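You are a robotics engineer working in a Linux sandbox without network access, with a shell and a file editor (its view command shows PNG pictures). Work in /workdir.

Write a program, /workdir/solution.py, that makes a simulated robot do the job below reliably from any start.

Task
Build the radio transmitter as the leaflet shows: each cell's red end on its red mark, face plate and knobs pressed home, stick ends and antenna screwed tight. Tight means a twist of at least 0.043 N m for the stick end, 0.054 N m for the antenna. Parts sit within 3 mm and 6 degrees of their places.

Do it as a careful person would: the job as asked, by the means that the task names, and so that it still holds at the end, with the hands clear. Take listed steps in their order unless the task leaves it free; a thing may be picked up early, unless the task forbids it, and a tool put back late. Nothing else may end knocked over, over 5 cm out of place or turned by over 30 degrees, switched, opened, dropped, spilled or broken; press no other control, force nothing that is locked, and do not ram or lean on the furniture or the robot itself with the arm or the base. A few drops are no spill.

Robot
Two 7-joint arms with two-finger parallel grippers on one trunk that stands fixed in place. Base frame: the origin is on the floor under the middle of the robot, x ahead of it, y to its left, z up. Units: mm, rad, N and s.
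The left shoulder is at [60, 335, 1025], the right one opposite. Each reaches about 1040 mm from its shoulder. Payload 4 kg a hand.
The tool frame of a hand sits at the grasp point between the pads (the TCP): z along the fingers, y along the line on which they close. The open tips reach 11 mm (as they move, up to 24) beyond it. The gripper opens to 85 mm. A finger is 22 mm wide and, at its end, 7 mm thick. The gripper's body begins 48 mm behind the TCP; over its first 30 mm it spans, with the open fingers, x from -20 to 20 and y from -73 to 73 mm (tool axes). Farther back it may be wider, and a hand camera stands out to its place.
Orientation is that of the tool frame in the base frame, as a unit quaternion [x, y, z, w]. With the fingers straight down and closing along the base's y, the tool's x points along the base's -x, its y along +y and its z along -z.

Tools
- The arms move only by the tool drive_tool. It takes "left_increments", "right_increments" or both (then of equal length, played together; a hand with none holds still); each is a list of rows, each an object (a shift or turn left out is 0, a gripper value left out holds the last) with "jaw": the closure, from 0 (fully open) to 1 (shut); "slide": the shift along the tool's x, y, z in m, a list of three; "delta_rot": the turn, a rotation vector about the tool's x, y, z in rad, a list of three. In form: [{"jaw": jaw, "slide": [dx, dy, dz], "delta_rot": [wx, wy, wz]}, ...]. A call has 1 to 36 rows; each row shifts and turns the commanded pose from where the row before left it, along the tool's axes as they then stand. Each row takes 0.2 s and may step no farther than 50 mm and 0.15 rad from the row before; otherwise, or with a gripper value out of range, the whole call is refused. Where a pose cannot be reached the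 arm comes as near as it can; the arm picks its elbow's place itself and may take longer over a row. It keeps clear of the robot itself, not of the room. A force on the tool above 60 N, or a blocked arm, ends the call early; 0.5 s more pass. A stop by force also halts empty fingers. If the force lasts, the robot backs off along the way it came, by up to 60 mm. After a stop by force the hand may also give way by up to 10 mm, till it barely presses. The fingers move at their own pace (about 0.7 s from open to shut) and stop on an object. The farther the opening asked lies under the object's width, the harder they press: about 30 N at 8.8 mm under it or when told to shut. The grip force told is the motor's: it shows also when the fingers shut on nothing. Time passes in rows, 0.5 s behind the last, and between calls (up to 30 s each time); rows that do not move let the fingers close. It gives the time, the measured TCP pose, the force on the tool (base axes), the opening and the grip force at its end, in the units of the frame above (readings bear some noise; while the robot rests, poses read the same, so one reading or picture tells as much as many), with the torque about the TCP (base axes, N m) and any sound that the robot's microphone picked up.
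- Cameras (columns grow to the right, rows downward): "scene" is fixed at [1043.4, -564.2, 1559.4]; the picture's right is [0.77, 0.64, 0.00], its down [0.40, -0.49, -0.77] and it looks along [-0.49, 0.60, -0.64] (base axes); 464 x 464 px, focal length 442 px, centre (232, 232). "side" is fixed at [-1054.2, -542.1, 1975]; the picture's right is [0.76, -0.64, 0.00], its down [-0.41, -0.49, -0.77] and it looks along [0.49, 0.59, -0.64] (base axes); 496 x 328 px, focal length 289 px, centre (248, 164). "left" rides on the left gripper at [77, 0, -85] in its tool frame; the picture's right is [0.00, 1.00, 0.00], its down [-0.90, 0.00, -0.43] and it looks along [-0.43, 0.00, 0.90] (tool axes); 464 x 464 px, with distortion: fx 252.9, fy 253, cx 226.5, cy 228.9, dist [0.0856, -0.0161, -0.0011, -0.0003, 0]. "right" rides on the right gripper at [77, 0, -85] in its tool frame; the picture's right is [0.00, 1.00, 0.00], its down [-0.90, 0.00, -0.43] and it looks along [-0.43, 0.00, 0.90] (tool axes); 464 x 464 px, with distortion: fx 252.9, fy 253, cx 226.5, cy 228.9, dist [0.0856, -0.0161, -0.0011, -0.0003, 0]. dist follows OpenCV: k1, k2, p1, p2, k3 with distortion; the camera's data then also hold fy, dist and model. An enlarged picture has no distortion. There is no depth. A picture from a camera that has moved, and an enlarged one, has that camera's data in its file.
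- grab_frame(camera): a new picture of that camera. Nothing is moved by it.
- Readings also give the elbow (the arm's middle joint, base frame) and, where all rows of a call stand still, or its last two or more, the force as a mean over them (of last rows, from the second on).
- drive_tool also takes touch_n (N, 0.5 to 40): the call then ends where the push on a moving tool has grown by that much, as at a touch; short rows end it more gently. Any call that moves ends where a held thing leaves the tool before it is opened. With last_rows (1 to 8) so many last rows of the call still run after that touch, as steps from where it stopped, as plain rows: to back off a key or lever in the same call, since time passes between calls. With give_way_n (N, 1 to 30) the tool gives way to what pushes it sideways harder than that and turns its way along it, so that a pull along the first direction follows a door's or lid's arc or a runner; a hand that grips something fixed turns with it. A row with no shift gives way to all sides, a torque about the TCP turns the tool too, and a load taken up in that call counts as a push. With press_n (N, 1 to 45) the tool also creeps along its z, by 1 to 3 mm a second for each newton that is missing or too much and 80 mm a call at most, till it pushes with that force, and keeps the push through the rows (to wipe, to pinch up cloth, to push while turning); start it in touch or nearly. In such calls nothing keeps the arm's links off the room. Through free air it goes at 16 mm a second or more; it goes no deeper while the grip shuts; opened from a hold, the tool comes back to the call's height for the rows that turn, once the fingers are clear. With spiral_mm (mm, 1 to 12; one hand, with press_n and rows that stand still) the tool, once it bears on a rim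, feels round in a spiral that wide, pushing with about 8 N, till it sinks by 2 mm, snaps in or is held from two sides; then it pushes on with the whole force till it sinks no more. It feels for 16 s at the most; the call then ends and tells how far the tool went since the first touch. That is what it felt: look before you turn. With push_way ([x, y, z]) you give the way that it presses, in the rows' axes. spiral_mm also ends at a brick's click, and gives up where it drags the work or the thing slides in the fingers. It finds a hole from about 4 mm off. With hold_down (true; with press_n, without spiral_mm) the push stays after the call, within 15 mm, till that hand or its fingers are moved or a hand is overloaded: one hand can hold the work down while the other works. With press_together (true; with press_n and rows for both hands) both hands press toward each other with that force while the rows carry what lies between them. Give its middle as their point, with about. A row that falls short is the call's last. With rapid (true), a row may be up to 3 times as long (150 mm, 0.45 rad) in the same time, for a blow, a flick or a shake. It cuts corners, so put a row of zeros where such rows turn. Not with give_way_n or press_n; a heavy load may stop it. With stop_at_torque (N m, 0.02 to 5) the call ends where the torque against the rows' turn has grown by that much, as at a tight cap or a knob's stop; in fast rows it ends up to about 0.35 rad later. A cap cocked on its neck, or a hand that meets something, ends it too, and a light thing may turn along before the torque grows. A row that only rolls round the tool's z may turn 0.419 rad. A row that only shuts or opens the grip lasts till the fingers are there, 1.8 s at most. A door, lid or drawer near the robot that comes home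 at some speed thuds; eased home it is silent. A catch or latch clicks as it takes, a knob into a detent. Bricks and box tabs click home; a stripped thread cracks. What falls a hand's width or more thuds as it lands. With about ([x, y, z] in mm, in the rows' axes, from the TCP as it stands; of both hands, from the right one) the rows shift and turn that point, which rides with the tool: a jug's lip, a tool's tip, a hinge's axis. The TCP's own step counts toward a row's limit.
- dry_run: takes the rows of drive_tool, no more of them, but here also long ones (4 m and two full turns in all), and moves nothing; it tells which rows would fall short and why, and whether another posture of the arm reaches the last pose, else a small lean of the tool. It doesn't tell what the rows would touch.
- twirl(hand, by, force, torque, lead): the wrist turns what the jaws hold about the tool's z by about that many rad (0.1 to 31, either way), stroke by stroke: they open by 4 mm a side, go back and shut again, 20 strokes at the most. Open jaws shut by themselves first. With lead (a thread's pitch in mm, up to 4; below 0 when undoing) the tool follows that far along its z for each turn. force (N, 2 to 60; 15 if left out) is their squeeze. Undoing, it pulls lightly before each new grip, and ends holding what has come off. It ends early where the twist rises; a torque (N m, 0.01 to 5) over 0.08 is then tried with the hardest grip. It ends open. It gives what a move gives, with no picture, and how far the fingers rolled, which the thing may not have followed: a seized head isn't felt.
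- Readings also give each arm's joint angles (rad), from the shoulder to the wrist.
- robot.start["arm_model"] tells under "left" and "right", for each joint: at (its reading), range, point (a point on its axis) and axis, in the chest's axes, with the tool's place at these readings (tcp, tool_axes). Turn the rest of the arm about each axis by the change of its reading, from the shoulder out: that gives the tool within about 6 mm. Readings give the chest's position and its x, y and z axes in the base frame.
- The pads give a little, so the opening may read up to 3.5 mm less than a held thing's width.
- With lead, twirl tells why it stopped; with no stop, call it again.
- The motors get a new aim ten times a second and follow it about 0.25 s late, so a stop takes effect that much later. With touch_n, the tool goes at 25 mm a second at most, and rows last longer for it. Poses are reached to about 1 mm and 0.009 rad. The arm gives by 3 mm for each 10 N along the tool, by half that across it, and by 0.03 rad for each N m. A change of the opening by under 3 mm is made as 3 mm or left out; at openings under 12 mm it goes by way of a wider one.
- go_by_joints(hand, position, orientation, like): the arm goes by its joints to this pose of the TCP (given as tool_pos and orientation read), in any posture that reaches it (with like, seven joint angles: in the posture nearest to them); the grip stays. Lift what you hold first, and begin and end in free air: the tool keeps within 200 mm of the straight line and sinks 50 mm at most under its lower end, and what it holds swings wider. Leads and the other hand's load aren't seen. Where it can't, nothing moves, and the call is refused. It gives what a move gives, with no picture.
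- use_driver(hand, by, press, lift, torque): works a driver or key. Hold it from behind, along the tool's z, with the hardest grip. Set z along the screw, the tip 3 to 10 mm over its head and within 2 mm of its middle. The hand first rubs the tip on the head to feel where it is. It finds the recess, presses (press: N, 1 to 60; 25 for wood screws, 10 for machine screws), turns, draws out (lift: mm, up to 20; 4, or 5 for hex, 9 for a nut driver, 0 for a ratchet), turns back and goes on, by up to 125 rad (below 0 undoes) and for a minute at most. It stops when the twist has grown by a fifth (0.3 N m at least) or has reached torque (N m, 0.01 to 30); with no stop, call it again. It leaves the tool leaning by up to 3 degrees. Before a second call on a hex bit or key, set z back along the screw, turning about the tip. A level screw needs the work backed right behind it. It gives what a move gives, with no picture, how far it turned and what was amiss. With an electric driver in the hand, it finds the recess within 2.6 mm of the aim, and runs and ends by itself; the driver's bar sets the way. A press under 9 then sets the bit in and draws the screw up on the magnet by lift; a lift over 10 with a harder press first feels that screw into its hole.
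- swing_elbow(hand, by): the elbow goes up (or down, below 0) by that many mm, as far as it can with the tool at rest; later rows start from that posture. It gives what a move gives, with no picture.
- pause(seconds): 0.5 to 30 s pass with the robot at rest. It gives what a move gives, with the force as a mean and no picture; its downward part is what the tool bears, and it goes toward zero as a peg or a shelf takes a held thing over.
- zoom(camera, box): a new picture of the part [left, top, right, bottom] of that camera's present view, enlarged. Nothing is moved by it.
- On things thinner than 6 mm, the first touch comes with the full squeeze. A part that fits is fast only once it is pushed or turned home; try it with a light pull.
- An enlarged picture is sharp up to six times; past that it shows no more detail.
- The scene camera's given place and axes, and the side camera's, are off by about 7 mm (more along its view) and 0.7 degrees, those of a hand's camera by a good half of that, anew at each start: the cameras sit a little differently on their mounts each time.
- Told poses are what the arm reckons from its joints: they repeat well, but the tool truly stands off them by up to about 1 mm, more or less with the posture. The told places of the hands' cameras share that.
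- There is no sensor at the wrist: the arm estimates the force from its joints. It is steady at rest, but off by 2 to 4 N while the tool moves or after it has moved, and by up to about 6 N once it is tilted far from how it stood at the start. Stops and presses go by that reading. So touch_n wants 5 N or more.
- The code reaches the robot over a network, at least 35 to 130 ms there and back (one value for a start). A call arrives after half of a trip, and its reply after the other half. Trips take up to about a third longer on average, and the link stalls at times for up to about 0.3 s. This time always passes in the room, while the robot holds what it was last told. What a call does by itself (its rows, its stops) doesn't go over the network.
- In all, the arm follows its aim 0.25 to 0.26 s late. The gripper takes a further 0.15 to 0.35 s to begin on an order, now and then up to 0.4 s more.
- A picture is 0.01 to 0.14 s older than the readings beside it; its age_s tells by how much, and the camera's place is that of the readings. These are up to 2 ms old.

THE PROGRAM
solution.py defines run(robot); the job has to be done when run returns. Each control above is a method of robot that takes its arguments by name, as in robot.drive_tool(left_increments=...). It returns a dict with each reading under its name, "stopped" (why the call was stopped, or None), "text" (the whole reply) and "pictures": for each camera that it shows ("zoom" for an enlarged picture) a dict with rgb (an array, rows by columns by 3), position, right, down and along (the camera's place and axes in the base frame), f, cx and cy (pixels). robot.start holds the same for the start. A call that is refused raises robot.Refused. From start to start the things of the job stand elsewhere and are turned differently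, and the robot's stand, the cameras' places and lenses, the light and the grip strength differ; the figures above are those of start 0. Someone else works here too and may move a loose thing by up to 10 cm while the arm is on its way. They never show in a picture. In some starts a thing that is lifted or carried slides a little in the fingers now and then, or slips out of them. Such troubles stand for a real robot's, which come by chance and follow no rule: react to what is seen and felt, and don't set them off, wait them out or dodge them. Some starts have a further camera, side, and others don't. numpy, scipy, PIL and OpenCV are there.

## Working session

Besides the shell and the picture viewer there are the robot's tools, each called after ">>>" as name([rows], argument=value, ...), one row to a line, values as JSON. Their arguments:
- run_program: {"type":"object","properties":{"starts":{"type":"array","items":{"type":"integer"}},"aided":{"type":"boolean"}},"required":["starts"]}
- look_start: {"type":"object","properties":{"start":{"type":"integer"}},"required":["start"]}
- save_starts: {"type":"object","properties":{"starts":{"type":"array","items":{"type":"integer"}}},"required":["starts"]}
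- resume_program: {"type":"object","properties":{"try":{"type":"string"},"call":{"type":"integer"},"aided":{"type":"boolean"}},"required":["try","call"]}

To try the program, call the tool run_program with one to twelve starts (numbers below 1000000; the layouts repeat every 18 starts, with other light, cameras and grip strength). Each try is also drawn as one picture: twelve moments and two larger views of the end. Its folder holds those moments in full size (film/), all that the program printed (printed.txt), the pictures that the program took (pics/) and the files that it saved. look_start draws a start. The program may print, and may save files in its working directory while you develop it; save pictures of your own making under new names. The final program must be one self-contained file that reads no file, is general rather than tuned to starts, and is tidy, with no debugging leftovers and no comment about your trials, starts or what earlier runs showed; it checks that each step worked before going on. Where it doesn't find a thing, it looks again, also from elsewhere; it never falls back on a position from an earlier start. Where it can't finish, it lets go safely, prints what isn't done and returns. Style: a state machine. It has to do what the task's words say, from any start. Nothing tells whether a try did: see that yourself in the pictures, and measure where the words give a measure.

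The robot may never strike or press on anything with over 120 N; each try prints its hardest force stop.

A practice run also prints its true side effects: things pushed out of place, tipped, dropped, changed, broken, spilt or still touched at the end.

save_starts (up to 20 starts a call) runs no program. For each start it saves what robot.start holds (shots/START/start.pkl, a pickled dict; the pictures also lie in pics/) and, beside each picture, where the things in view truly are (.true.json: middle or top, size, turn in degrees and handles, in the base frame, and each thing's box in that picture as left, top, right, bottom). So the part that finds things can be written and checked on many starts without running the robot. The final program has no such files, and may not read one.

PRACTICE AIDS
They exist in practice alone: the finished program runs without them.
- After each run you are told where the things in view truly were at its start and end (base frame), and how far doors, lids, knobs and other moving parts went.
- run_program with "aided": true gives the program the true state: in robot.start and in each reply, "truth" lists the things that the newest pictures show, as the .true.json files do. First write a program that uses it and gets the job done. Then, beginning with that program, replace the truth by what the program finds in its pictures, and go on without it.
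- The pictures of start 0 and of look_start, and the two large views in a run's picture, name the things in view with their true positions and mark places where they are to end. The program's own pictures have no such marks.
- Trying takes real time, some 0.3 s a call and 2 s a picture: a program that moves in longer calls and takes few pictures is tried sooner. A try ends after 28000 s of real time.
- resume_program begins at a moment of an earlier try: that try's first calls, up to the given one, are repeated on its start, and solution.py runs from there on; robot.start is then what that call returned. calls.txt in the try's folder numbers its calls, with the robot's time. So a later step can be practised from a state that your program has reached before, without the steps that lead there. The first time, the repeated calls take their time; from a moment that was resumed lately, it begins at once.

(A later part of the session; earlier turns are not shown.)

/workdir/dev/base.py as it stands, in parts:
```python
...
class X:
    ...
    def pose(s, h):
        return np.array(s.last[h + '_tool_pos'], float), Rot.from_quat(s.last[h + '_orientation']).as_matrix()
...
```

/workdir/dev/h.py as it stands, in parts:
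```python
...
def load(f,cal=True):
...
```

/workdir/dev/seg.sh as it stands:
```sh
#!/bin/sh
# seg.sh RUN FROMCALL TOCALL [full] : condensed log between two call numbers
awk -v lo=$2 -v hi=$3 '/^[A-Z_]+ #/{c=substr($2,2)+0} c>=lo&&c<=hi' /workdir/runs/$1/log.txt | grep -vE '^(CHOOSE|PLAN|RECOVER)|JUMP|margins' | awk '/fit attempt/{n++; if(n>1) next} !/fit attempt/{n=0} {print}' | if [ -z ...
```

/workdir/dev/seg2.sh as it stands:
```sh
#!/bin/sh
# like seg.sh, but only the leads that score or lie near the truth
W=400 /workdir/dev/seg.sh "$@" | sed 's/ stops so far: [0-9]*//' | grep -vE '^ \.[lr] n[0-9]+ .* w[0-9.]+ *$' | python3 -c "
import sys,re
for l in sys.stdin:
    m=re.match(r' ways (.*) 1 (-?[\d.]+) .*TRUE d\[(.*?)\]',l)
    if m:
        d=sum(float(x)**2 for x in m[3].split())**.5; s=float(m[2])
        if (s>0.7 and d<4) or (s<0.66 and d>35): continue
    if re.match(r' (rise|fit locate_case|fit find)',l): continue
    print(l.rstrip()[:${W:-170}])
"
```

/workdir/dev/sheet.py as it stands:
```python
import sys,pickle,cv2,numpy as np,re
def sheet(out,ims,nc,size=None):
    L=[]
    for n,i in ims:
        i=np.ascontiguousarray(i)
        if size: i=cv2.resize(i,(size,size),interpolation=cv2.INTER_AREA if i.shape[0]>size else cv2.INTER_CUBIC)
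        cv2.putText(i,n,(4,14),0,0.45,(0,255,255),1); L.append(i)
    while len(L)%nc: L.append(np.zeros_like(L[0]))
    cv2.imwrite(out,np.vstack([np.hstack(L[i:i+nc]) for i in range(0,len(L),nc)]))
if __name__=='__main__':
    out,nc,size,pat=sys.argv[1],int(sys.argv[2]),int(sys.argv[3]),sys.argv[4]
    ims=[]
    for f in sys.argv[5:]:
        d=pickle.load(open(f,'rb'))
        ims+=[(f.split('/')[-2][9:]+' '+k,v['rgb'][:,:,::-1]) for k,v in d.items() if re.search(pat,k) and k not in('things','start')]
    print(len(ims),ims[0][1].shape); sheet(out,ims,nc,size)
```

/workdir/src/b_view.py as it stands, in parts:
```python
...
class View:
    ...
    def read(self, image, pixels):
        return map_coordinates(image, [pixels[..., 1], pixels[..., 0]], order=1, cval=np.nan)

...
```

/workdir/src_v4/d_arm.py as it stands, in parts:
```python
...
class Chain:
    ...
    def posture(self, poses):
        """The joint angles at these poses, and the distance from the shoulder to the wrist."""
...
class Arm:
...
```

```bash
cd /workdir; grep -n "SETBACK\|DEV DROP" runs/027_start97/log.txt | cut -c1-200; W=200 dev/seg2.sh 027_start97 640 900 | grep -v "^ ways .* 1 " | head -120
```

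```text
48:  SETBACK the radio module is not where it was
148:   DEV DROP at row 7 of 15
150:  SETBACK the left arm dev drop
153:  SETBACK the stick gimbal is not where it was
325:   DEV DROP at row 11 of 15
327:  SETBACK the right arm dev drop
330:  SETBACK the cell is not where it was
377:  SETBACK the fingers did not close on the cell
394:  SETBACK the fingers did not close on the cell
402:  SETBACK the cell is not where it was
526:   DEV DROP at row 4 of 6
528:  SETBACK the right arm dev drop
531:  SETBACK the display module is not where it was
564:  SETBACK the display module is not where it was
648:   DEV DROP at row 2 of 8
650:  SETBACK the left arm dev drop
653:  SETBACK the face plate is not where it was
742:   DEV DROP at row 28 of 31
744:  SETBACK the left arm dev drop
747:  SETBACK the stick end is not where it was
918:   DEV DROP at row 19 of 20
920:  SETBACK the right arm dev drop
923:  SETBACK the stick end is not where it was
1058:  SETBACK the right arm stopped in row 13 (right hand): the force on the tool passed its limit at 60 N (the readings are from after the stop); the commanded pose is now the measured one
1183:   DEV DROP at row 6 of 17
1185:  SETBACK the left arm dev drop
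1188:  SETBACK the menu knob is not where it was
1258:   DEV DROP at row 6 of 9
1260:  SETBACK the left arm dev drop
1263:  SETBACK the trim knob is not where it was
1350:   DEV DROP at row 11 of 25
1352:  SETBACK the left arm dev drop
1355:  SETBACK the trim knob is not where it was
1427:   DEV DROP at row 4 of 10
1429:  SETBACK the right arm dev drop
1432:  SETBACK the antenna is not where it was
1470:  SETBACK there is no way to take hold of the antenna
1478:  SETBACK there is no way to take hold of the antenna
1486:  SETBACK there is no way to take hold of the antenna
1493:  SETBACK there is no way to take hold of the antenna
1501:  SETBACK there is no way to take hold of the antenna
1509:  SETBACK there is no way to take hold of the antenna
INSPECT #651 t1048 stick end
 ways stick end 2 1.13 [684.5 109. 801.2] y-173.3 t180.0 TRUE d[-0.5 1. 0.2] y121 t180
 move stick end left w14 gap5.0 c13.3 seat=False lean 51>42 take[679.6 129.4 819.6] put[581.1 264.4 778.7]
PICK #655 t1054 stick end
 fit pick stick end sup 0.90 d[0. -0.9 -1.5] r[0. 0. -0.4] TRUE d[-0.5 0.1 -1.3] y121 t180
 .l n9 [679.8 129.1 817.7] e[0. 0.5 -0.4] a0.3 F[-0.2 1.2 -0.7] w24.7 touch=7
CARRY #661 t1072 stick end
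 fit attempt stick end sup 0.81 d[0.7 0.9 -1.1] r[-0.2 0.1 0.1] TRUE d[0.8 -0. 0.1] y-19 t87
SET_DOWN #664 t1081 stick end
 .l n5 [580.3 263.7 788.8] e[0.1 0.5 -0.7] a0.4 F[-0.3 0.7 1. ] w11.5 touch=7
 .l n8 [580.2 264. 780.1] e[0. 0.8 1.6] a0.4 F[0.1 -0.4 2. ] w11.5 touch=5
INSPECT #668 t1087 stick end
 ways stick end 2 1.15 [572.9 248.5 758.7] y-28.0 t87.0 TRUE d[0.9 0.5 -0.3] y-17 t85
 move stick end left w14 gap5.0 c4.1 seat=True lean 36>51 take[565.9 235.7 779.6] put[696.1 96.7 826.4]
PICK #674 t1096 stick end
 fit pick stick end sup 0.96 d[0.1 0.3 -0.6] r[-0.2 0.1 0.7] TRUE d[0.9 0.9 -0.9] y-17 t85
 .l n7 [565.8 236.1 778.6] e[-0.2 0.1 -0.4] a0.2 F[0.1 -0.8 0.9] w24.5 touch=7
CARRY #680 t1108 stick end
 fit attempt stick end sup 0.94 d[-0.8 0.1 -0.1] r[-0. -2.2 0. ] TRUE d[0.5 0.5 -0.9] y153 t2
INSERT #685 t1122 stick end
 .l n7 [697.7 96.7 831.6] e[-0. -0.2 0.3] a0.3 F[-0.2 1.4 0.1] w14.9 touch=6
SCREW #689 t1128 stick end
 .l n10 [712.2 93.6 840.5] e[-0.2 0.5 0.1] a0.3 F[-0.2 0.9 1.3] w22.1 touch=7
 .l n14 [716. 96.8 840.4] e[-0.6 -1. -0. ] a0.3 F[-0.7 -0.6 3.2] w14.9 press=4
 .l n14 [715.8 97.5 839.9] e[-0.8 -0.3 -0.3] a0.4 F[-0.1 -1. 4.8] w14.9 press=4
 .l n14 [716.5 97.4 838.7] e[-0.1 -0.4 -1.3] a0.5 F[-0.4 -2. 4.4] w14.4 press=4
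TEST #745 t1328 stick end
 fit flute_pattern stick end sup 1.00 d[-0.9 -0.3 0.5] r[-1.4 0.8 0. ] TRUE d[0.3 0.3 0.2] y164 t0
 pattern corr 1.00 peak 19
 .l n11 [712.6 91.5 835. ] e[0.5 0.1 -0.6] a0.3 F[-0.3 0.5 1.3] w22.3 touch=7
 fit flute_pattern stick end sup 1.00 d[-0.1 -0.6 0.6] r[-1.2 0.7 -0. ] TRUE d[0.2 -0.1 0.3] y163 t0
 pattern corr 0.90 peak 19
CHECK #755 t1353 stick end
 fit seated stick end sup 0.90 d[0. -0.2 0.7] r[-1. 0.7 -0. ] TRUE d[0.4 0.3 0.4] y163 t0
INSPECT #757 t1355 stick end
 ways stick end 2 1.13 [659.9 -183.7 758.8] y115.2 t87.0 ; 0.99 [660.1 -183.9 758.7] y139.1 t87.1 TRUE d[-0.1 0.3 -0.2] y-138 t87
 ways stick end 2 1.13 [659.9 -183.7 758.8] y115.2 t87.0 ; 0.98 [660.1 -183.9 758.7] y151.6 t87.1 TRUE d[-0.1 0.3 -0.2] y-138 t87
 ways stick end 3 1.13 [659.8 -183.5 758.7] y59.0 t87.0 TRUE d[-0.2 0.5 -0.3] y-138 t87
 move stick end right w14 gap5.0 c4.1 seat=True lean 48>39 take[648.3 -168.2 777.5] put[715.4 -18.1 830.7]
PICK #765 t1369 stick end
 fit pick stick end sup 1.00 d[-0.4 0.1 0.1] r[0. 0. -0.1] TRUE d[-0.7 0.6 -0.2] y-138 t87
 .r n7 [647.3 -167.8 777.8] e[-0.7 0.4 0.2] a0.1 F[-0.1 -0.4 1.7] w24.0 touch=7
CARRY #774 t1388 stick end
 DEV DROP at row 19 of 20
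 SETBACK the right arm dev drop
 SETBACK the stick end is not where it was
SURVEY #776 t1395 stick end
INSPECT #806 t1427 stick end
 ways stick end 2 0.96 [722.1 15.7 798.9] y-55.7 t103.4 TRUE d[0.1 0.7 1.9] y121 t100
 ways stick end 2 1.03 [722.8 15.9 795.8] y101.4 t87.0 TRUE d[0.8 0.9 -1.2] y121 t100
 move stick end right w14 gap5.0 c9.4 seat=False lean 29>29 take[723.7 18.8 817.4] put[623.8 -180.8 780.3]
PICK #810 t1432 stick end
 fit pick stick end sup 0.76 d[-0.5 -0.8 0.4] r[0. -0. -2.6] TRUE d[0. 0.2 -0.8] y121 t100
 .r n7 [722.6 17.6 817.5] e[-0.5 -0.3 -0.3] a0.1 F[0.4 0. 3.3] w24.5 touch=7
CARRY #819 t1457 stick end
 fit attempt stick end sup 0.61 d[0.6 0.2 -0.8] r[-5. -2.9 0.8] TRUE d[-0. -0.3 -1.2] y174 t100
 fit attempt stick end sup 0.70 d[0.2 0.1 0.6] r[-1.9 -1.1 0.5] TRUE d[-0.2 -0.1 -0.8] y-166 t94
SET_DOWN #824 t1462 stick end
 .r n5 [623.9 -184.5 789.6] e[-0.8 -0.3 0.1] a0.2 F[0.9 0.2 2.3] w14.9 touch=7
 .r n8 [624. -184.6 779.8] e[-0.7 -0.4 1.3] a0.3 F[0.8 -0.3 5.2] w14.9 touch=5
INSPECT #828 t1468 stick end
 ways stick end 2 1.15 [624.4 -184.2 758.8] y155.2 t87.0 ; 1.00 [624.4 -184.4 760.2] y-37.3 t94.1 TRUE d[-0.6 0.8 -0.2] y-131 t87
 ways stick end 3 1.00 [624.4 -184.3 760.2] y-62.8 t93.9 TRUE d[-0.6 0.7 1.2] y-131 t87
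 move stick end right w14 gap5.0 c8.0 seat=False lean 4>3 take[629.3 -191.9 780.4] put[561.1 -88. 779.9]
PICK #834 t1480 stick end
 fit pick stick end sup 0.99 d[0.1 -0.3 -0.1] r[0. 0. -0.1] TRUE d[-0.5 0.4 1.1] y-131 t87
 .r n7 [629.4 -192.1 779.7] e[0.1 0.2 -0.6] a0.3 F[1.6 0.9 1.8] w24.5 touch=7
CARRY #840 t1498 stick end
 fit attempt stick end sup 0.91 d[-0. -0.3 -1. ] r[4. 0. 0.] TRUE d[-0.2 0.4 0.6] y165 t93
 fit attempt stick end sup 0.91 d[-0. -0.1 -0.4] r[2.4 -0. 0. ] TRUE d[-0.2 0.3 0.9] y147 t97
SET_DOWN #845 t1502 stick end
 .r n5 [560.3 -84.6 789.9] e[-0.8 0.7 -0.8] a0.5 F[1.1 -0.2 0.8] w12.0 touch=7
 .r n8 [560.6 -84.8 783.8] e[-0.5 0.5 4.1] a0.4 F[0.7 -0.5 2.1] w12.0 touch=5 STOP7 the force on the tool
INSPECT #849 t1507 stick end
 ways stick end 2 1.15 [559.9 -82.8 758.8] y60.6 t87.0 TRUE d[-0.1 0.2 -0.2] y-163 t87
 move stick end right w14 gap5.0 c6.7 seat=True lean 36>51 take[559.8 -73.3 780.3] put[695.3 -5.5 821.3]
PICK #853 t1513 stick end
 fit pick stick end sup 0.85 d[0.4 -1.4 -0.2] r[0.1 0. 0.2] TRUE d[0.2 -1.2 -0.4] y-163 t87
 .r n7 [560.1 -74.8 780.4] e[-0. -0. 0.2] a0.1 F[0.4 -1. 0.9] w24.0 touch=7
CARRY #859 t1528 stick end
 fit attempt stick end sup 0.94 d[0.6 0.1 1.2] r[-1.4 6.2 0. ] TRUE d[0.6 0.4 -1.3] y178 t8
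 fit attempt stick end sup 0.97 d[-0.2 -0. 0.4] r[0.2 -0.3 -0. ] TRUE d[0.4 0.6 -0.8] y179 t2
INSERT #866 t1541 stick end
 .r n7 [693.5 -6.1 821.7] e[0.4 0.1 0.4] a0.2 F[0.2 -0.3 2.9] w12.5 touch=6
SCREW #870 t1548 stick end
 .r n10 [714.7 -8.3 838. ] e[0.1 0.2 -0.3] a0.3 F[0.7 -0.2 2.5] w22.1 touch=7
 .r n14 [689.5 1.7 814.4] e[-18.5 -0.1 -23.9] a22.3 F[-2.1 0.2 5.3] w0.0 press=4 right hand out of reach, approached as far as the arm can: row 12 (row 12: joint 7 at its end (1 is at the shoulder); s
 SETBACK the right arm STOP13 the force on the tool
INSPECT #875 t1560 stick end
 .r n5 [690.4 1.5 940.2] e[0.9 -0.2 -1.6] a0.4 F[0.2 -0.1 1.1] w85.2, the hardest at 60 N
 .r n1 [450.1 -380.1 1000.3] e[0.2 -0.1 0.5] a0.1 F[1.1 -1.5 -0.5] w85.2, the hardest at 60 N
 .l n13 [705.6 56.2 944.9] e[0.8 0.8 -0.7] a0.4 F[-0.1 -0.6 -0.1] w85.2, the hardest at 60 N
 .l n9 [668.1 17.2 947.5] e[-0.1 0.5 -0.8] a0.4 F[0.2 0.7 0.3] w85.2, the hardest at 60 N
 ways stick end 2 1.05 [715.3 -0.7 819.8] y17.4 t0.0 TRUE d[0.3 0.3 4.8] y108 t0
 ways stick end 2 1.08 [715.3 -0.7 819.8] y12.5 t0.0 TRUE d[0.3 0.3 4.8] y108 t0
 move stick end left w14 gap5.0 c0.3 seat=True lean 13>13 take[711.6 0.9 844.7] put[711.6 0.8 834.8]
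PICK #882 t1584 stick end
 .l n9 [702.8 4.9 888.1] e[0.3 -0.1 -0.5] a0.3 F[-0.2 0.2 0.8] w85.2, the hardest at 60 N
 fit pick stick end sup 0.92 d[0.6 -0.2 0.2] r[0. -0. -0.2] TRUE d[0.9 0.2 5. ] y108 t0
 .l n4 [712.7 1.3 872.6] e[0.4 0.5 -0.4] a0.2 F[0.6 -0.4 0.1] w24.0, the hardest at 60 N
 .l n7 [712.8 1.2 844.8] e[0.5 0.4 -0.1] a0.3 F[-1. 0.2 -0.1] w24.0 touch=7, the hardest at 60 N
 .l n1 [712.7 1.2 844.7] e[0.2 0.2 -0.2] a0.3 F[-1.1 0.3 0.7] w14.9, the hardest at 60 N
 .l n3 [712. 0.7 873. ] e[-0.3 -0.1 0. ] a0.4 F[-0.1 -1.1 -5.2] w14.9, the hardest at 60 N
CARRY #888 t1594 stick end
 .l n3 [711.3 0.7 863. ] e[-0.5 -0.1 0.1] a0.4 F[-0.2 -0.6 -6.5] w14.9, the hardest at 60 N
 fit attempt stick end sup 0.93 d[0.7 -0.8 -0.3] r[-1.3 -1.3 0. ] TRUE d[2.4 0. 4.1] y108 t5
 .l n1 [711.3 1.5 862.5] e[-0.3 0.3 -0.4] a0.3 F[-0.1 -0.1 -5.5] w14.9, the hardest at 60 N
INSERT #891 t1596 stick end
 .l n2 [711.8 1. 849.9] e[0.2 -0.2 0.1] a0.3 F[-0.1 -0.5 -3.6] w14.9, the hardest at 60 N
 .l n8 [711.8 1.2 845.6] e[0.2 0. 6.3] a0.3 F[-0.8 0.1 0.7] w14.9 touch=6, the hardest at 60 N | STOP7 the force on the tool
 .l n5 [712. 0.8 845.1] e[0.2 -0.4 -0.5] a0.1 F[-1.9 0.4 3.7] w14.9 press=8, the hardest at 60 N
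 .l n5 [710.8 -2.6 842.6] e[-1.2 -3.4 -2.5] a0.4 F[3.1 2.5 3.5] w14.9 press=12 spira=4 : [-1.0, -3.7, -2.9] |, the hardest at 60 N
 .l n1 [710.6 -2.5 842.9] e[-0.2 0.1 0.3] a0.2 F[0.5 0.1 0.7] w18.5, the hardest at 60 N
 .l n2 [710.8 -3.1 870.7] e[0.1 -0.5 -0.1] a0.1 F[0.2 0.4 0.3] w18.5, the hardest at 60 N
SCREW #899 t1622 stick end
 .l n15 [449.8 379.8 1001.1] e[-0.1 -0.2 1.3] a0.4 F[0.3 -0.9 -1.1] w85.2, the hardest at 60 N
 .r n15 [715.3 -5. 868.1] e[0.7 -0.3 0.4] a0.3 F[1.6 0.2 1.6] w22.8, the hardest at 60 N
 .r n10 [714.2 -6.6 839.3] e[0.8 -0.1 -0.4] a0.2 F[1.5 0. 2. ] w22.8 touch=7, the hardest at 60 N
 .r n2 [714.1 -6.6 839.3] e[0.7 -0.1 -0.4] a0.4 F[0.7 -0.3 2.3] w14.9, the hardest at 60 N
 .r n14 [710.4 -1.7 838.9] e[-0. -0.8 -0.8] a0.3 F[0.5 -0.4 3.7] w14.9 press=4, the hardest at 60 N
```

```bash
cd /workdir; sed -n 1036,1060p runs/027_start97/log.txt | cut -c1-700; python - <<'EOF'
import pickle,numpy as np
np.set_printoptions(precision=2,suppress=True,linewidth=200)
with open('/workdir/runs/027_start97/rec.pkl','rb') as f:
    pickle.load(f)
    for i in range(876):
        n,r=pickle.load(f)
        if i>=858 and not isinstance(r,str): print(i+1,n,np.array(r['right_tool_pos']),np.array(r['right_joint angles']),r['right_width'],r['right_elbow'])
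        if i==874: print(r['text'])
EOF
```

```text
    .r n4 [560.  -75.  941.1] e[ 0.  -0.3 -0.7] a0.1 F[ 1.1 -0.5 -0.3] w12.0  
    .r JUMP [693.9  -5.5 941.6]
    .r n3 [694.2  -5.2 861.6] e[-0.3  0.6  0.5] a0.2 F[ 0.5 -1.   1.8] w12.5  
   fit attempt stick end sup 0.94 d[0.6 0.1 1.2] r[-1.4  6.2  0. ] TRUE d[ 0.6  0.4 -1.3] y178 t8
   fit locate_case face plate sup 1.00 d[-0.8 -0.4 -0.4] r[ 0.  0. -0.] TRUE d[-0.4  0.1 -0.4] y-90 t0
   rise 0.0
    .r n1 [692.9  -6.7 859.3] e[ 0.1 -0.3  0.1] a0.4 F[-0.1 -0.1  0.7] w12.5  
   fit attempt stick end sup 0.97 d[-0.2 -0.   0.4] r[ 0.2 -0.3 -0. ] TRUE d[ 0.4  0.6 -0.8] y179 t2
   fit locate_case face plate sup 0.99 d[ 0.1  0.2 -0.2] r[0. 0. 0.] TRUE d[-0.3  0.3 -0.6] y-90 t0
   rise 0.1
    .r n1 [692.8  -6.2 859.5] e[-0.3 -0.   0.4] a0.0 F[ 0.2 -1.6  0.6] w12.5  
INSERT #866 t1541 stick end
    .r n4 [693.   -5.9 830.8] e[-0.1  0.3 -0.9] a0.0 F[-0.3 -0.6  1.9] w12.5  
    .r n7 [693.5  -6.1 821.7] e[0.4 0.1 0.4] a0.2 F[ 0.2 -0.3  2.9] w12.5 touch=6 
    .r n1 [693.4  -6.  821.1] e[ 0.2  0.1 -0.4] a0.1 F[0.5 0.3 1.9] w18.0  
    .r n3 [693.6  -6.7 863.5] e[ 0.3 -0.6 -0.4] a0.1 F[-0.7  0.3  0.8] w18.0  
SCREW #870 t1548 stick end
    .r n18 [714.4  -8.5 868.2] e[-0.1 -0.1 -0.2] a0.2 F[1.  0.  0.7] w22.1  
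   fit locate_case face plate sup 0.96 d[ 0.2 -0.  -0.1] r[ 0.   0.  -0.1] TRUE d[-0.1  0.3 -0.7] y-90 t0
    .r n10 [714.7  -8.3 838. ] e[ 0.1  0.2 -0.3] a0.3 F[ 0.7 -0.2  2.5] w22.1 touch=7 
    .r n2 [714.8  -8.3 838.3] e[ 0.2  0.2 -0. ] a0.2 F[ 0.8 -0.2  2.8] w14.9  
    .r n14 [689.5   1.7 814.4] e[-18.5  -0.1 -23.9] a22.3 F[-2.1  0.2  5.3] w0.0 press=4 right hand out of reach, approached as far as the arm can: row 12 (row 12: joint 7 at its end (1 is at the shoulder); short by 1.0 mm and 0.07 rad) | stops so far: 1, the hardest at 60 N | stopped in row 13 (right hand): the force on the tool passed its limit at 60 N (the readings are from after the stop); the commanded pose is now the measured one
  SETBACK the right arm stopped in row 13 (right hand): the force on the tool passed its limit at 60 N (the readings are from after the stop); the commanded pose is now the measured one
RECOVER #875 t1560 stick end
CHOOSE #875 t1560 stick end
859 drive_tool [559.5 -74.8 807.8] [ 0.66  1.14 -0.15  0.91  0.57  1.57  0.69] 12.0 [364.9, -100.0, 1200.8]
860 drive_tool [559.8 -75.2 941.3] [ 0.67  1.   -0.14  0.77  0.57  1.81  0.83] 12.0 [340.8, -115.8, 1252.9]
861 go_by_joints [693.7  -5.7 941.8] [ 0.19  0.77 -0.65  1.68  1.88  0.64 -1.85] 12.5 [345.0, -282.9, 1330.0]
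862 drive_tool [694.   -5.4 861.8] [ 0.19  0.93 -0.64  1.72  2.17  0.72 -2.09] 12.5 [390.1, -272.0, 1280.0]Traceback (most recent call last):
  File "<stdin>", line 7, in <module>
KeyError: 'right_tool_pos'
```

```bash
cd /workdir; python - <<'EOF'
exec(open('/workdir/dev/lib.py').read())
with open('/workdir/runs/027_start97/rec.pkl','rb') as f:
    st=pickle.load(f); R=types.SimpleNamespace(start=st); arm=Arm(R,'right')
    print(st['arm_model']['right']['range'])
    for i in range(876):
        n,r=pickle.load(f)
        if i>=858 and not isinstance(r,str) and 'right_tool_pos' in r:
            arm.read(r); print(i+1,n,arm.pose[:3,3],arm.joints,'planned',arm.chain.posture(arm.pose)[0],r['right_elbow'])
EOF
```

```text
[[-3.05433, 3.05433], [-2.19911, 2.19911], [-3.05433, 3.05433], [0.03491, 2.53073], [-3.05433, 3.05433], [-2.04204, 2.04204], [-3.05433, 3.05433]]
859 drive_tool [559.5 -74.8 807.8] [ 0.66  1.14 -0.15  0.91  0.57  1.57  0.69] planned [ 0.54  1.17 -0.48  0.91  0.83  1.66  0.57] [364.9, -100.0, 1200.8]
860 drive_tool [559.8 -75.2 941.3] [ 0.67  1.   -0.14  0.77  0.57  1.81  0.83] planned [ 0.56  1.03 -0.5   0.77  0.82  1.89  0.72] [340.8, -115.8, 1252.9]
861 go_by_joints [693.7  -5.7 941.8] [ 0.19  0.77 -0.65  1.68  1.88  0.64 -1.85] planned [ 0.18  0.75 -0.65  1.7   1.87  0.63 -1.85] [345.0, -282.9, 1330.0]
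862 drive_tool [694.   -5.4 861.8] [ 0.19  0.93 -0.64  1.72  2.17  0.72 -2.09] planned [ 0.23  0.89 -0.57  1.74 -0.98 -0.68  1.01] [390.1, -272.0, 1280.0]
864 drive_tool [692.7  -6.9 859.5] [ 0.18  0.98 -0.66  1.8   2.41  0.87 -2.28] planned [ 0.24  0.93 -0.56  1.82 -0.73 -0.81  0.77] [403.0, -275.0, 1262.0]
866 drive_tool [692.6  -6.4 859.7] [ 0.19  0.98 -0.66  1.79  2.38  0.87 -2.27] planned [ 0.24  0.92 -0.56  1.81 -0.76 -0.81  0.79] [402.0, -271.1, 1263.1]
867 drive_tool [692.8  -6.1 831. ] [ 0.19  1.04 -0.65  1.79  2.44  0.91 -2.31] planned [ 0.26  0.98 -0.53  1.81 -0.69 -0.84  0.73] [416.8, -267.9, 1240.1]
868 drive_tool [693.3  -6.3 821.9] [ 0.19  1.07 -0.65  1.79  2.47  0.93 -2.32] planned [ 0.27  1.   -0.52  1.81 -0.67 -0.86  0.71] [421.0, -267.3, 1231.1]
869 drive_tool [693.2  -6.2 821.3] [ 0.19  1.07 -0.65  1.79  2.47  0.93 -2.32] planned [ 0.27  1.   -0.52  1.81 -0.67 -0.86  0.71] [421.0, -267.3, 1231.1]
870 drive_tool [693.4  -6.9 863.7] [ 0.19  0.97 -0.66  1.8   2.38  0.86 -2.26] planned [ 0.24  0.92 -0.56  1.81 -0.76 -0.81  0.8 ] [399.0, -272.0, 1267.2]
871 drive_tool [714.2  -8.7 868.4] [ 0.39  1.07  0.34  0.78  2.37 -1.26 -1.67] planned [ 0.13  1.1  -0.49  0.77  0.02  1.14  1.16] [404.1, -193.0, 1224.2]
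873 drive_tool [714.5  -8.5 838.2] [ 0.4   1.1   0.34  0.81  2.35 -1.21 -1.63] planned [ 0.13  1.13 -0.48  0.8   0.02  1.08  1.18] [410.0, -189.9, 1213.0]
874 drive_tool [714.6  -8.5 838.5] [ 0.4   1.1   0.34  0.81  2.35 -1.21 -1.63] planned [ 0.13  1.13 -0.48  0.8   0.02  1.08  1.18] [410.0, -189.9, 1213.0]
875 drive_tool [689.3   1.5 814.6] [ 1.05  1.21  1.18  1.19  2.08 -0.98 -3.09] planned [ 0.35  1.01 -0.52  1.16  0.9   0.89 -1.07] [265.0, 9.1, 1168.0]
876 drive_tool [690.2   1.3 940.4] [ 1.06  1.26  1.71  1.03  1.78 -1.46 -3.06] planned [ 0.35  0.88 -0.55  1.01  0.75  1.12 -0.88] [268.0, 15.0, 1147.0]
```

```bash
cd /workdir; cat > dev/t54.py <<'EOF'
exec(open('/workdir/dev/lib.py').read())
import re
D=[]
for d in sorted(glob.glob('/workdir/runs/'+sys.argv[1])):
  states=[(int(m[1]),m[0]) for m in re.findall(r'^([A-Z_]+) #(\d+)',open(d+'/log.txt').read(),re.M)]
  with open(d+'/rec.pkl','rb') as f:
    st=pickle.load(f); R=types.SimpleNamespace(start=st); arms={s:Arm(R,s) for s in('left','right')}; i=0; last=None
    while True:
        try: n,r=pickle.load(f)
        except EOFError: break
        i+=1
        if isinstance(r,str): continue
        if 'right_tool_pos' in r:
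            for s,a in arms.items():
                o=a.pose.copy(); a.read(r)
                if norm((o-a.pose)[:3,3])>3: last=a
        elif n=='zoom' and last:
            p=last.chain.posture(last.pose)[0]; dd=last.joints-p; D.append(abs(dd))
            if abs(dd[4:]).max()>1.0: print(d[-11:],i,[s for c,s in states if c<i][-1],last.side,last.joints,p)
            last=None
D=np.array(D); print(len(D)); print(np.percentile(D,[50,90,99,99.8],axis=0))
EOF
python dev/t54.py '02[5-7]*'; cat v/o1.txt
```

```text
025_start76 261 PICK left [-0.76  1.66 -1.64  1.23  0.86  1.38  1.34] [-0.5   1.12 -0.49  1.25 -0.37  1.19  2.14]
025_start76 276 SCREW left [ 0.68  1.04  0.69  0.89 -0.43  1.2  -0.76] [ 0.26  1.03 -0.5   0.87  0.67  1.26 -1.27]
025_start76 368 PICK right [-0.71  1.46 -1.34  1.64  0.73  0.74  1.06] [-0.39  0.99 -0.53  1.67 -0.65  0.72  2.17]
025_start76 532 PICK right [ 0.32  0.85  0.25  1.37 -0.21  0.49 -0.04] [-0.11  0.91 -0.56  1.37  0.9   0.66 -0.82]
025_start78 234 CARRY right [ 1.15  1.19  0.68  0.97  0.33  0.81 -1.5 ] [ 0.72  1.16 -0.48  0.96  1.46  1.24 -1.9 ]
025_start78 335 PICK right [-0.61  1.56 -1.47  1.31  0.78  1.    1.15] [-0.33  1.09 -0.5   1.33 -0.52  0.92  2.  ]
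025_start78 492 PICK right [ 0.64  0.99  0.81  1.32 -0.73  0.69  0.01] [-0.03  0.93 -0.55  1.3   0.97  0.79 -1.13]
025_start80 98 CARRY left [-0.95  1.38 -1.33  1.82  0.73  0.58  0.93] [-0.62  0.9  -0.57  1.85 -0.83  0.64  2.28]
025_start80 250 PICK right [-0.68  1.27 -1.16  2.06 -0.82 -0.4   2.06] [-0.37  0.89 -0.57  2.08  0.76 -0.36  0.2 ]
025_start80 262 CARRY right [ 0.55  1.02  0.45  1.07 -1.19  0.98 -1.58] [ 0.14  1.05 -0.51  1.06 -0.17  0.68 -2.08]
025_start80 362 PICK right [-0.58  1.57 -1.48  1.25  0.76  1.06  1.2 ] [-0.31  1.11 -0.49  1.28 -0.49  0.97  2.  ]
025_start80 531 PICK right [ 0.59  0.96  0.62  1.27 -0.36  0.67 -0.43] [ 0.02  0.95 -0.54  1.25  0.99  0.87 -1.28]
025_start81 269 CARRY left [-0.51  1.31 -1.18  1.32  0.4   0.62  1.08] [-0.28  1.02 -0.52  1.34 -0.69  0.7   1.83]
025_start81 357 CARRY right [-0.34  1.41 -1.32  1.15  0.58  0.76  1.01] [-0.12  1.08 -0.5   1.18 -0.63  0.78  1.75]
025_start82 184 CARRY left [-0.82  1.12 -1.19  1.79  0.6   0.61  0.9 ] [-0.57  0.8  -0.62  1.82 -0.44  0.57  1.8 ]
025_start84 138 CARRY right [ 0.66  1.15  0.62  0.71 -0.56  1.39 -1.84] [ 0.35  1.15 -0.48  0.7   0.45  1.36 -2.23]
025_start84 246 PICK left [ 0.64  0.9  -0.48  2.12  2.24  1.03 -2.67] [ 0.58  0.91 -0.56  2.13 -0.92 -1.09  0.52]
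025_start84 543 PICK left [ 1.07  1.33  1.01  1.25 -0.17  1.27 -1.88] [ 0.4   1.17 -0.48  1.23  1.05  1.66 -2.69]
025_start84 552 CARRY left [-0.36  1.72 -1.73  1.06  0.89  1.49  1.41] [-0.14  1.2  -0.47  1.09 -0.39  1.31  2.14]
025_start85 91 CARRY right [-0.63  1.31 -1.34  1.49  0.71  0.94  1.02] [-0.36  0.91 -0.56  1.51 -0.33  0.83  1.79]
025_start85 239 CARRY left [-0.46  1.38 -1.31  1.36  0.74  0.58  0.76] [-0.21  1.01 -0.52  1.38 -0.75  0.59  1.82]
025_start85 509 PICK left [-0.78  1.39 -1.2   1.61  0.41  0.74  1.4 ] [-0.49  1.03 -0.52  1.64 -0.63  0.82  2.24]
025_start85 519 SURVEY left [ 0.56  0.45  0.42  1.74 -0.17  0.56 -0.09] [-0.28  0.55 -0.82  1.72  0.85  0.76 -0.94]
025_start85 583 PICK right [ 0.14  0.83 -0.08  2.19 -2.25  0.78  3.07] [-0.2   0.92 -0.56  2.19  0.61 -0.52  0.38]
025_start87 353 CARRY right [ 0.14  0.93 -0.66  1.75  2.26  0.68  1.04] [ 0.19  0.89 -0.58  1.76 -0.87 -0.63 -2.16]
025_start88 91 CARRY right [-0.66  1.51 -1.48  1.63  0.84  0.79  0.93] [-0.34  0.96 -0.54  1.66 -0.72  0.75  2.15]
025_start88 198 PICK right [ 0.95  1.16  0.79  1.45  0.38  0.27 -1.52] [ 0.27  1.08 -0.5   1.43  1.76  1.04 -2.18]
025_start88 206 CARRY right [-0.66  1.58 -1.57  1.64  0.98  0.86  0.81] [-0.34  0.95 -0.54  1.67 -0.73  0.74  2.15]
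025_start88 391 CARRY left [-0.39  1.49 -1.43  0.87  0.56  1.2   1.34] [-0.2   1.19 -0.47  0.89 -0.5   1.2   1.83]
025_start88 654 PICK right [ 0.4   0.88  0.32  1.32 -0.11  0.56 -0.35] [-0.05  0.93 -0.55  1.31  0.95  0.76 -1.06]
026_start91 116 PICK right [-0.56  1.5  -1.33  1.24  0.56  0.9   1.25] [-0.3   1.13 -0.49  1.26 -0.59  0.91  1.99]
026_start91 125 CARRY right [ 0.31  0.74 -0.    1.92 -2.5   0.23 -0.45] [-0.09  0.83 -0.61  1.92 -0.89 -0.3  -1.87]
026_start91 753 SURVEY left [ 0.51  0.44  0.51  1.78 -0.33  0.56  0.15] [-0.42  0.53 -0.85  1.76  0.82  0.71 -0.83]
026_start91 893 PICK right [ 0.47  0.89  0.45  1.33 -0.31  0.57 -0.2 ] [-0.05  0.93 -0.55  1.32  0.96  0.76 -1.05]
026_start93 354 PICK left [ 0.28  0.99 -0.78  2.1   2.43  0.96 -2.31] [ 0.4   0.89 -0.58  2.12 -0.66 -0.84  0.66]
026_start93 709 PICK right [ 0.49  0.92  0.43  1.25 -0.11  0.65 -0.58] [ 0.02  0.95 -0.54  1.24  0.98  0.88 -1.26]
026_start94 244 CARRY right [-0.66  1.51 -1.48  1.63  0.85  0.79  0.91] [-0.34  0.95 -0.54  1.66 -0.72  0.75  2.15]
026_start94 438 PICK left [-0.67  1.43 -1.41  1.33  0.69  1.12  1.25] [-0.41  1.01 -0.52  1.36 -0.36  1.02  1.97]
026_start94 446 CARRY left [ 0.34  0.73  0.52  1.71 -0.76  0.88 -1.25] [-0.37  0.78 -0.63  1.69  0.33  0.72 -2.16]
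026_start94 684 PICK left [-0.76  1.63 -1.59  1.23  0.81  1.34  1.37] [-0.5   1.12 -0.49  1.26 -0.37  1.19  2.14]
026_start94 867 PICK right [-0.67  1.35 -1.2   1.64  0.5   0.67  1.24] [-0.39  0.99 -0.53  1.66 -0.64  0.72  2.15]
027_start95 492 PICK left [-0.63  1.29 -1.19  2.13 -0.85 -0.39  2.17] [-0.31  0.89 -0.58  2.16  0.87 -0.39  0.19]
027_start95 502 SURVEY left [ 0.52  0.44  0.52  1.77 -0.33  0.56  0.15] [-0.41  0.53 -0.84  1.76  0.82  0.72 -0.83]
027_start95 530 PICK left [-0.31  0.93 -0.67  2.06  0.95 -0.27  0.13] [-0.26  0.88 -0.58  2.08 -2.09  0.33  3.13]
027_start95 626 CARRY right [-0.39  1.49 -1.48  1.3   1.02  0.69  0.58] [-0.13  1.03 -0.51  1.33 -0.74  0.59  1.77]
027_start97 106 PICK right [-0.75  1.67 -1.57  1.63  1.01  0.93  0.91] [-0.42  1.02 -0.52  1.66 -0.69  0.76  2.23]
027_start97 613 PICK left [-0.83  1.42 -1.27  1.54  0.53  0.91  1.37] [-0.55  1.02 -0.52  1.56 -0.49  0.91  2.17]
027_start97 684 CARRY left [ 0.    0.91 -0.71  1.85  2.27  0.77 -2.16] [ 0.06  0.85 -0.6   1.87 -0.86 -0.7   0.89]
027_start97 863 CARRY right [ 0.19  0.93 -0.64  1.72  2.17  0.72 -2.09] [ 0.23  0.89 -0.57  1.74 -0.98 -0.68  1.01]
027_start97 865 CARRY right [ 0.18  0.98 -0.66  1.8   2.41  0.87 -2.28] [ 0.24  0.93 -0.56  1.82 -0.73 -0.81  0.77]
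027_start97 872 SCREW right [ 0.39  1.07  0.34  0.78  2.37 -1.26 -1.67] [ 0.13  1.1  -0.49  0.77  0.02  1.14  1.16]
027_start98 131 PICK right [-0.73  1.48 -1.32  1.62  0.65  0.75  1.17] [-0.41  1.02 -0.52  1.64 -0.67  0.77  2.22]
027_start98 182 CARRY left [-0.91  1.23 -1.14  1.83  0.29  0.47  1.32] [-0.64  0.9  -0.57  1.86 -0.85  0.64  2.3 ]
027_start99 144 CARRY right [-0.67  1.42 -1.35  1.58  0.6   0.76  1.12] [-0.37  0.97 -0.54  1.61 -0.67  0.8   2.12]
027_start99 340 PICK right [-0.04  1.   -0.68  1.92  2.35  0.93 -2.32] [ 0.04  0.93 -0.55  1.94 -0.79 -0.85  0.72]
027_start99 380 PICK right [-0.29  1.45 -1.53  0.74  1.05  1.44  1.12] [-0.14  1.15 -0.48  0.77 -0.02  1.23  1.5 ]
027_start99 404 PICK right [ 0.46  0.82  0.25  1.47 -0.09  0.44 -0.27] [ 0.01  0.89 -0.57  1.46  1.02  0.67 -1.08]
2763
[[0.09 0.04 0.23 0.02 0.18 0.05 0.11]
 [0.3  0.13 0.63 0.02 0.56 0.17 0.35]
 [0.67 0.33 1.06 0.03 1.27 0.29 0.91]
 [0.92 0.51 1.32 0.03 3.11 1.43 3.02]]
90 171 cell 2 true t 24 [664.  34. 771.] | old 1.03 t90 d13.4 | new 1.05 t90 d1.0 diff 180 2s
90 175 cell 2 true t 24 [664.  34. 771.] | old 1.03 t90 d12.9 | new 1.03 t90 d0.9 diff 180 3s
90 179 cell 2 true t 24 [664.  34. 771.] | old 0.99 t90 d12.9 | new 1.04 t90 d0.8 diff 180 3s
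90 183 cell 2 true t 24 [664.  34. 771.] | old 1.03 t90 d12.9 | new 1.03 t90 d0.8 diff 180 3s
90 187 cell 2 true t 24 [664.  34. 771.] | old 1.03 t90 d12.8 | new 1.03 t90 d0.8 diff 180 3s
90 191 cell 2 true t 24 [664.  34. 771.] | old 0.99 t90 d12.8 | new 1.00 t90 d0.8 diff 180 3s
91 156 radio module 2 true t 90 [650. -92. 763.] | old 1.15 t90 d0.7 | new 1.15 t90 d0.7 diff 180 1s
91 298 cell 2 true t 46 [620. -31. 793.] | old 0.97 t89 d2.0 | new 1.00 t89 d1.5 diff 0 2s
91 377 display module 2 true t 0 [ 701. -149.  765.] | old 0.99 t0 d1.1 | new 0.99 t0 d1.1 diff 0 3s
91 436 face plate 2 true t 0 [710. 250. 774.] | old 1.00 t0 d0.6 | new 1.00 t0 d0.6 diff 0 2s
91 509 stick end 2 true t 180 [683.  74. 801.] | old 1.12 t180 d0.4 | new 1.03 t180 d0.4 diff 0 2s
```

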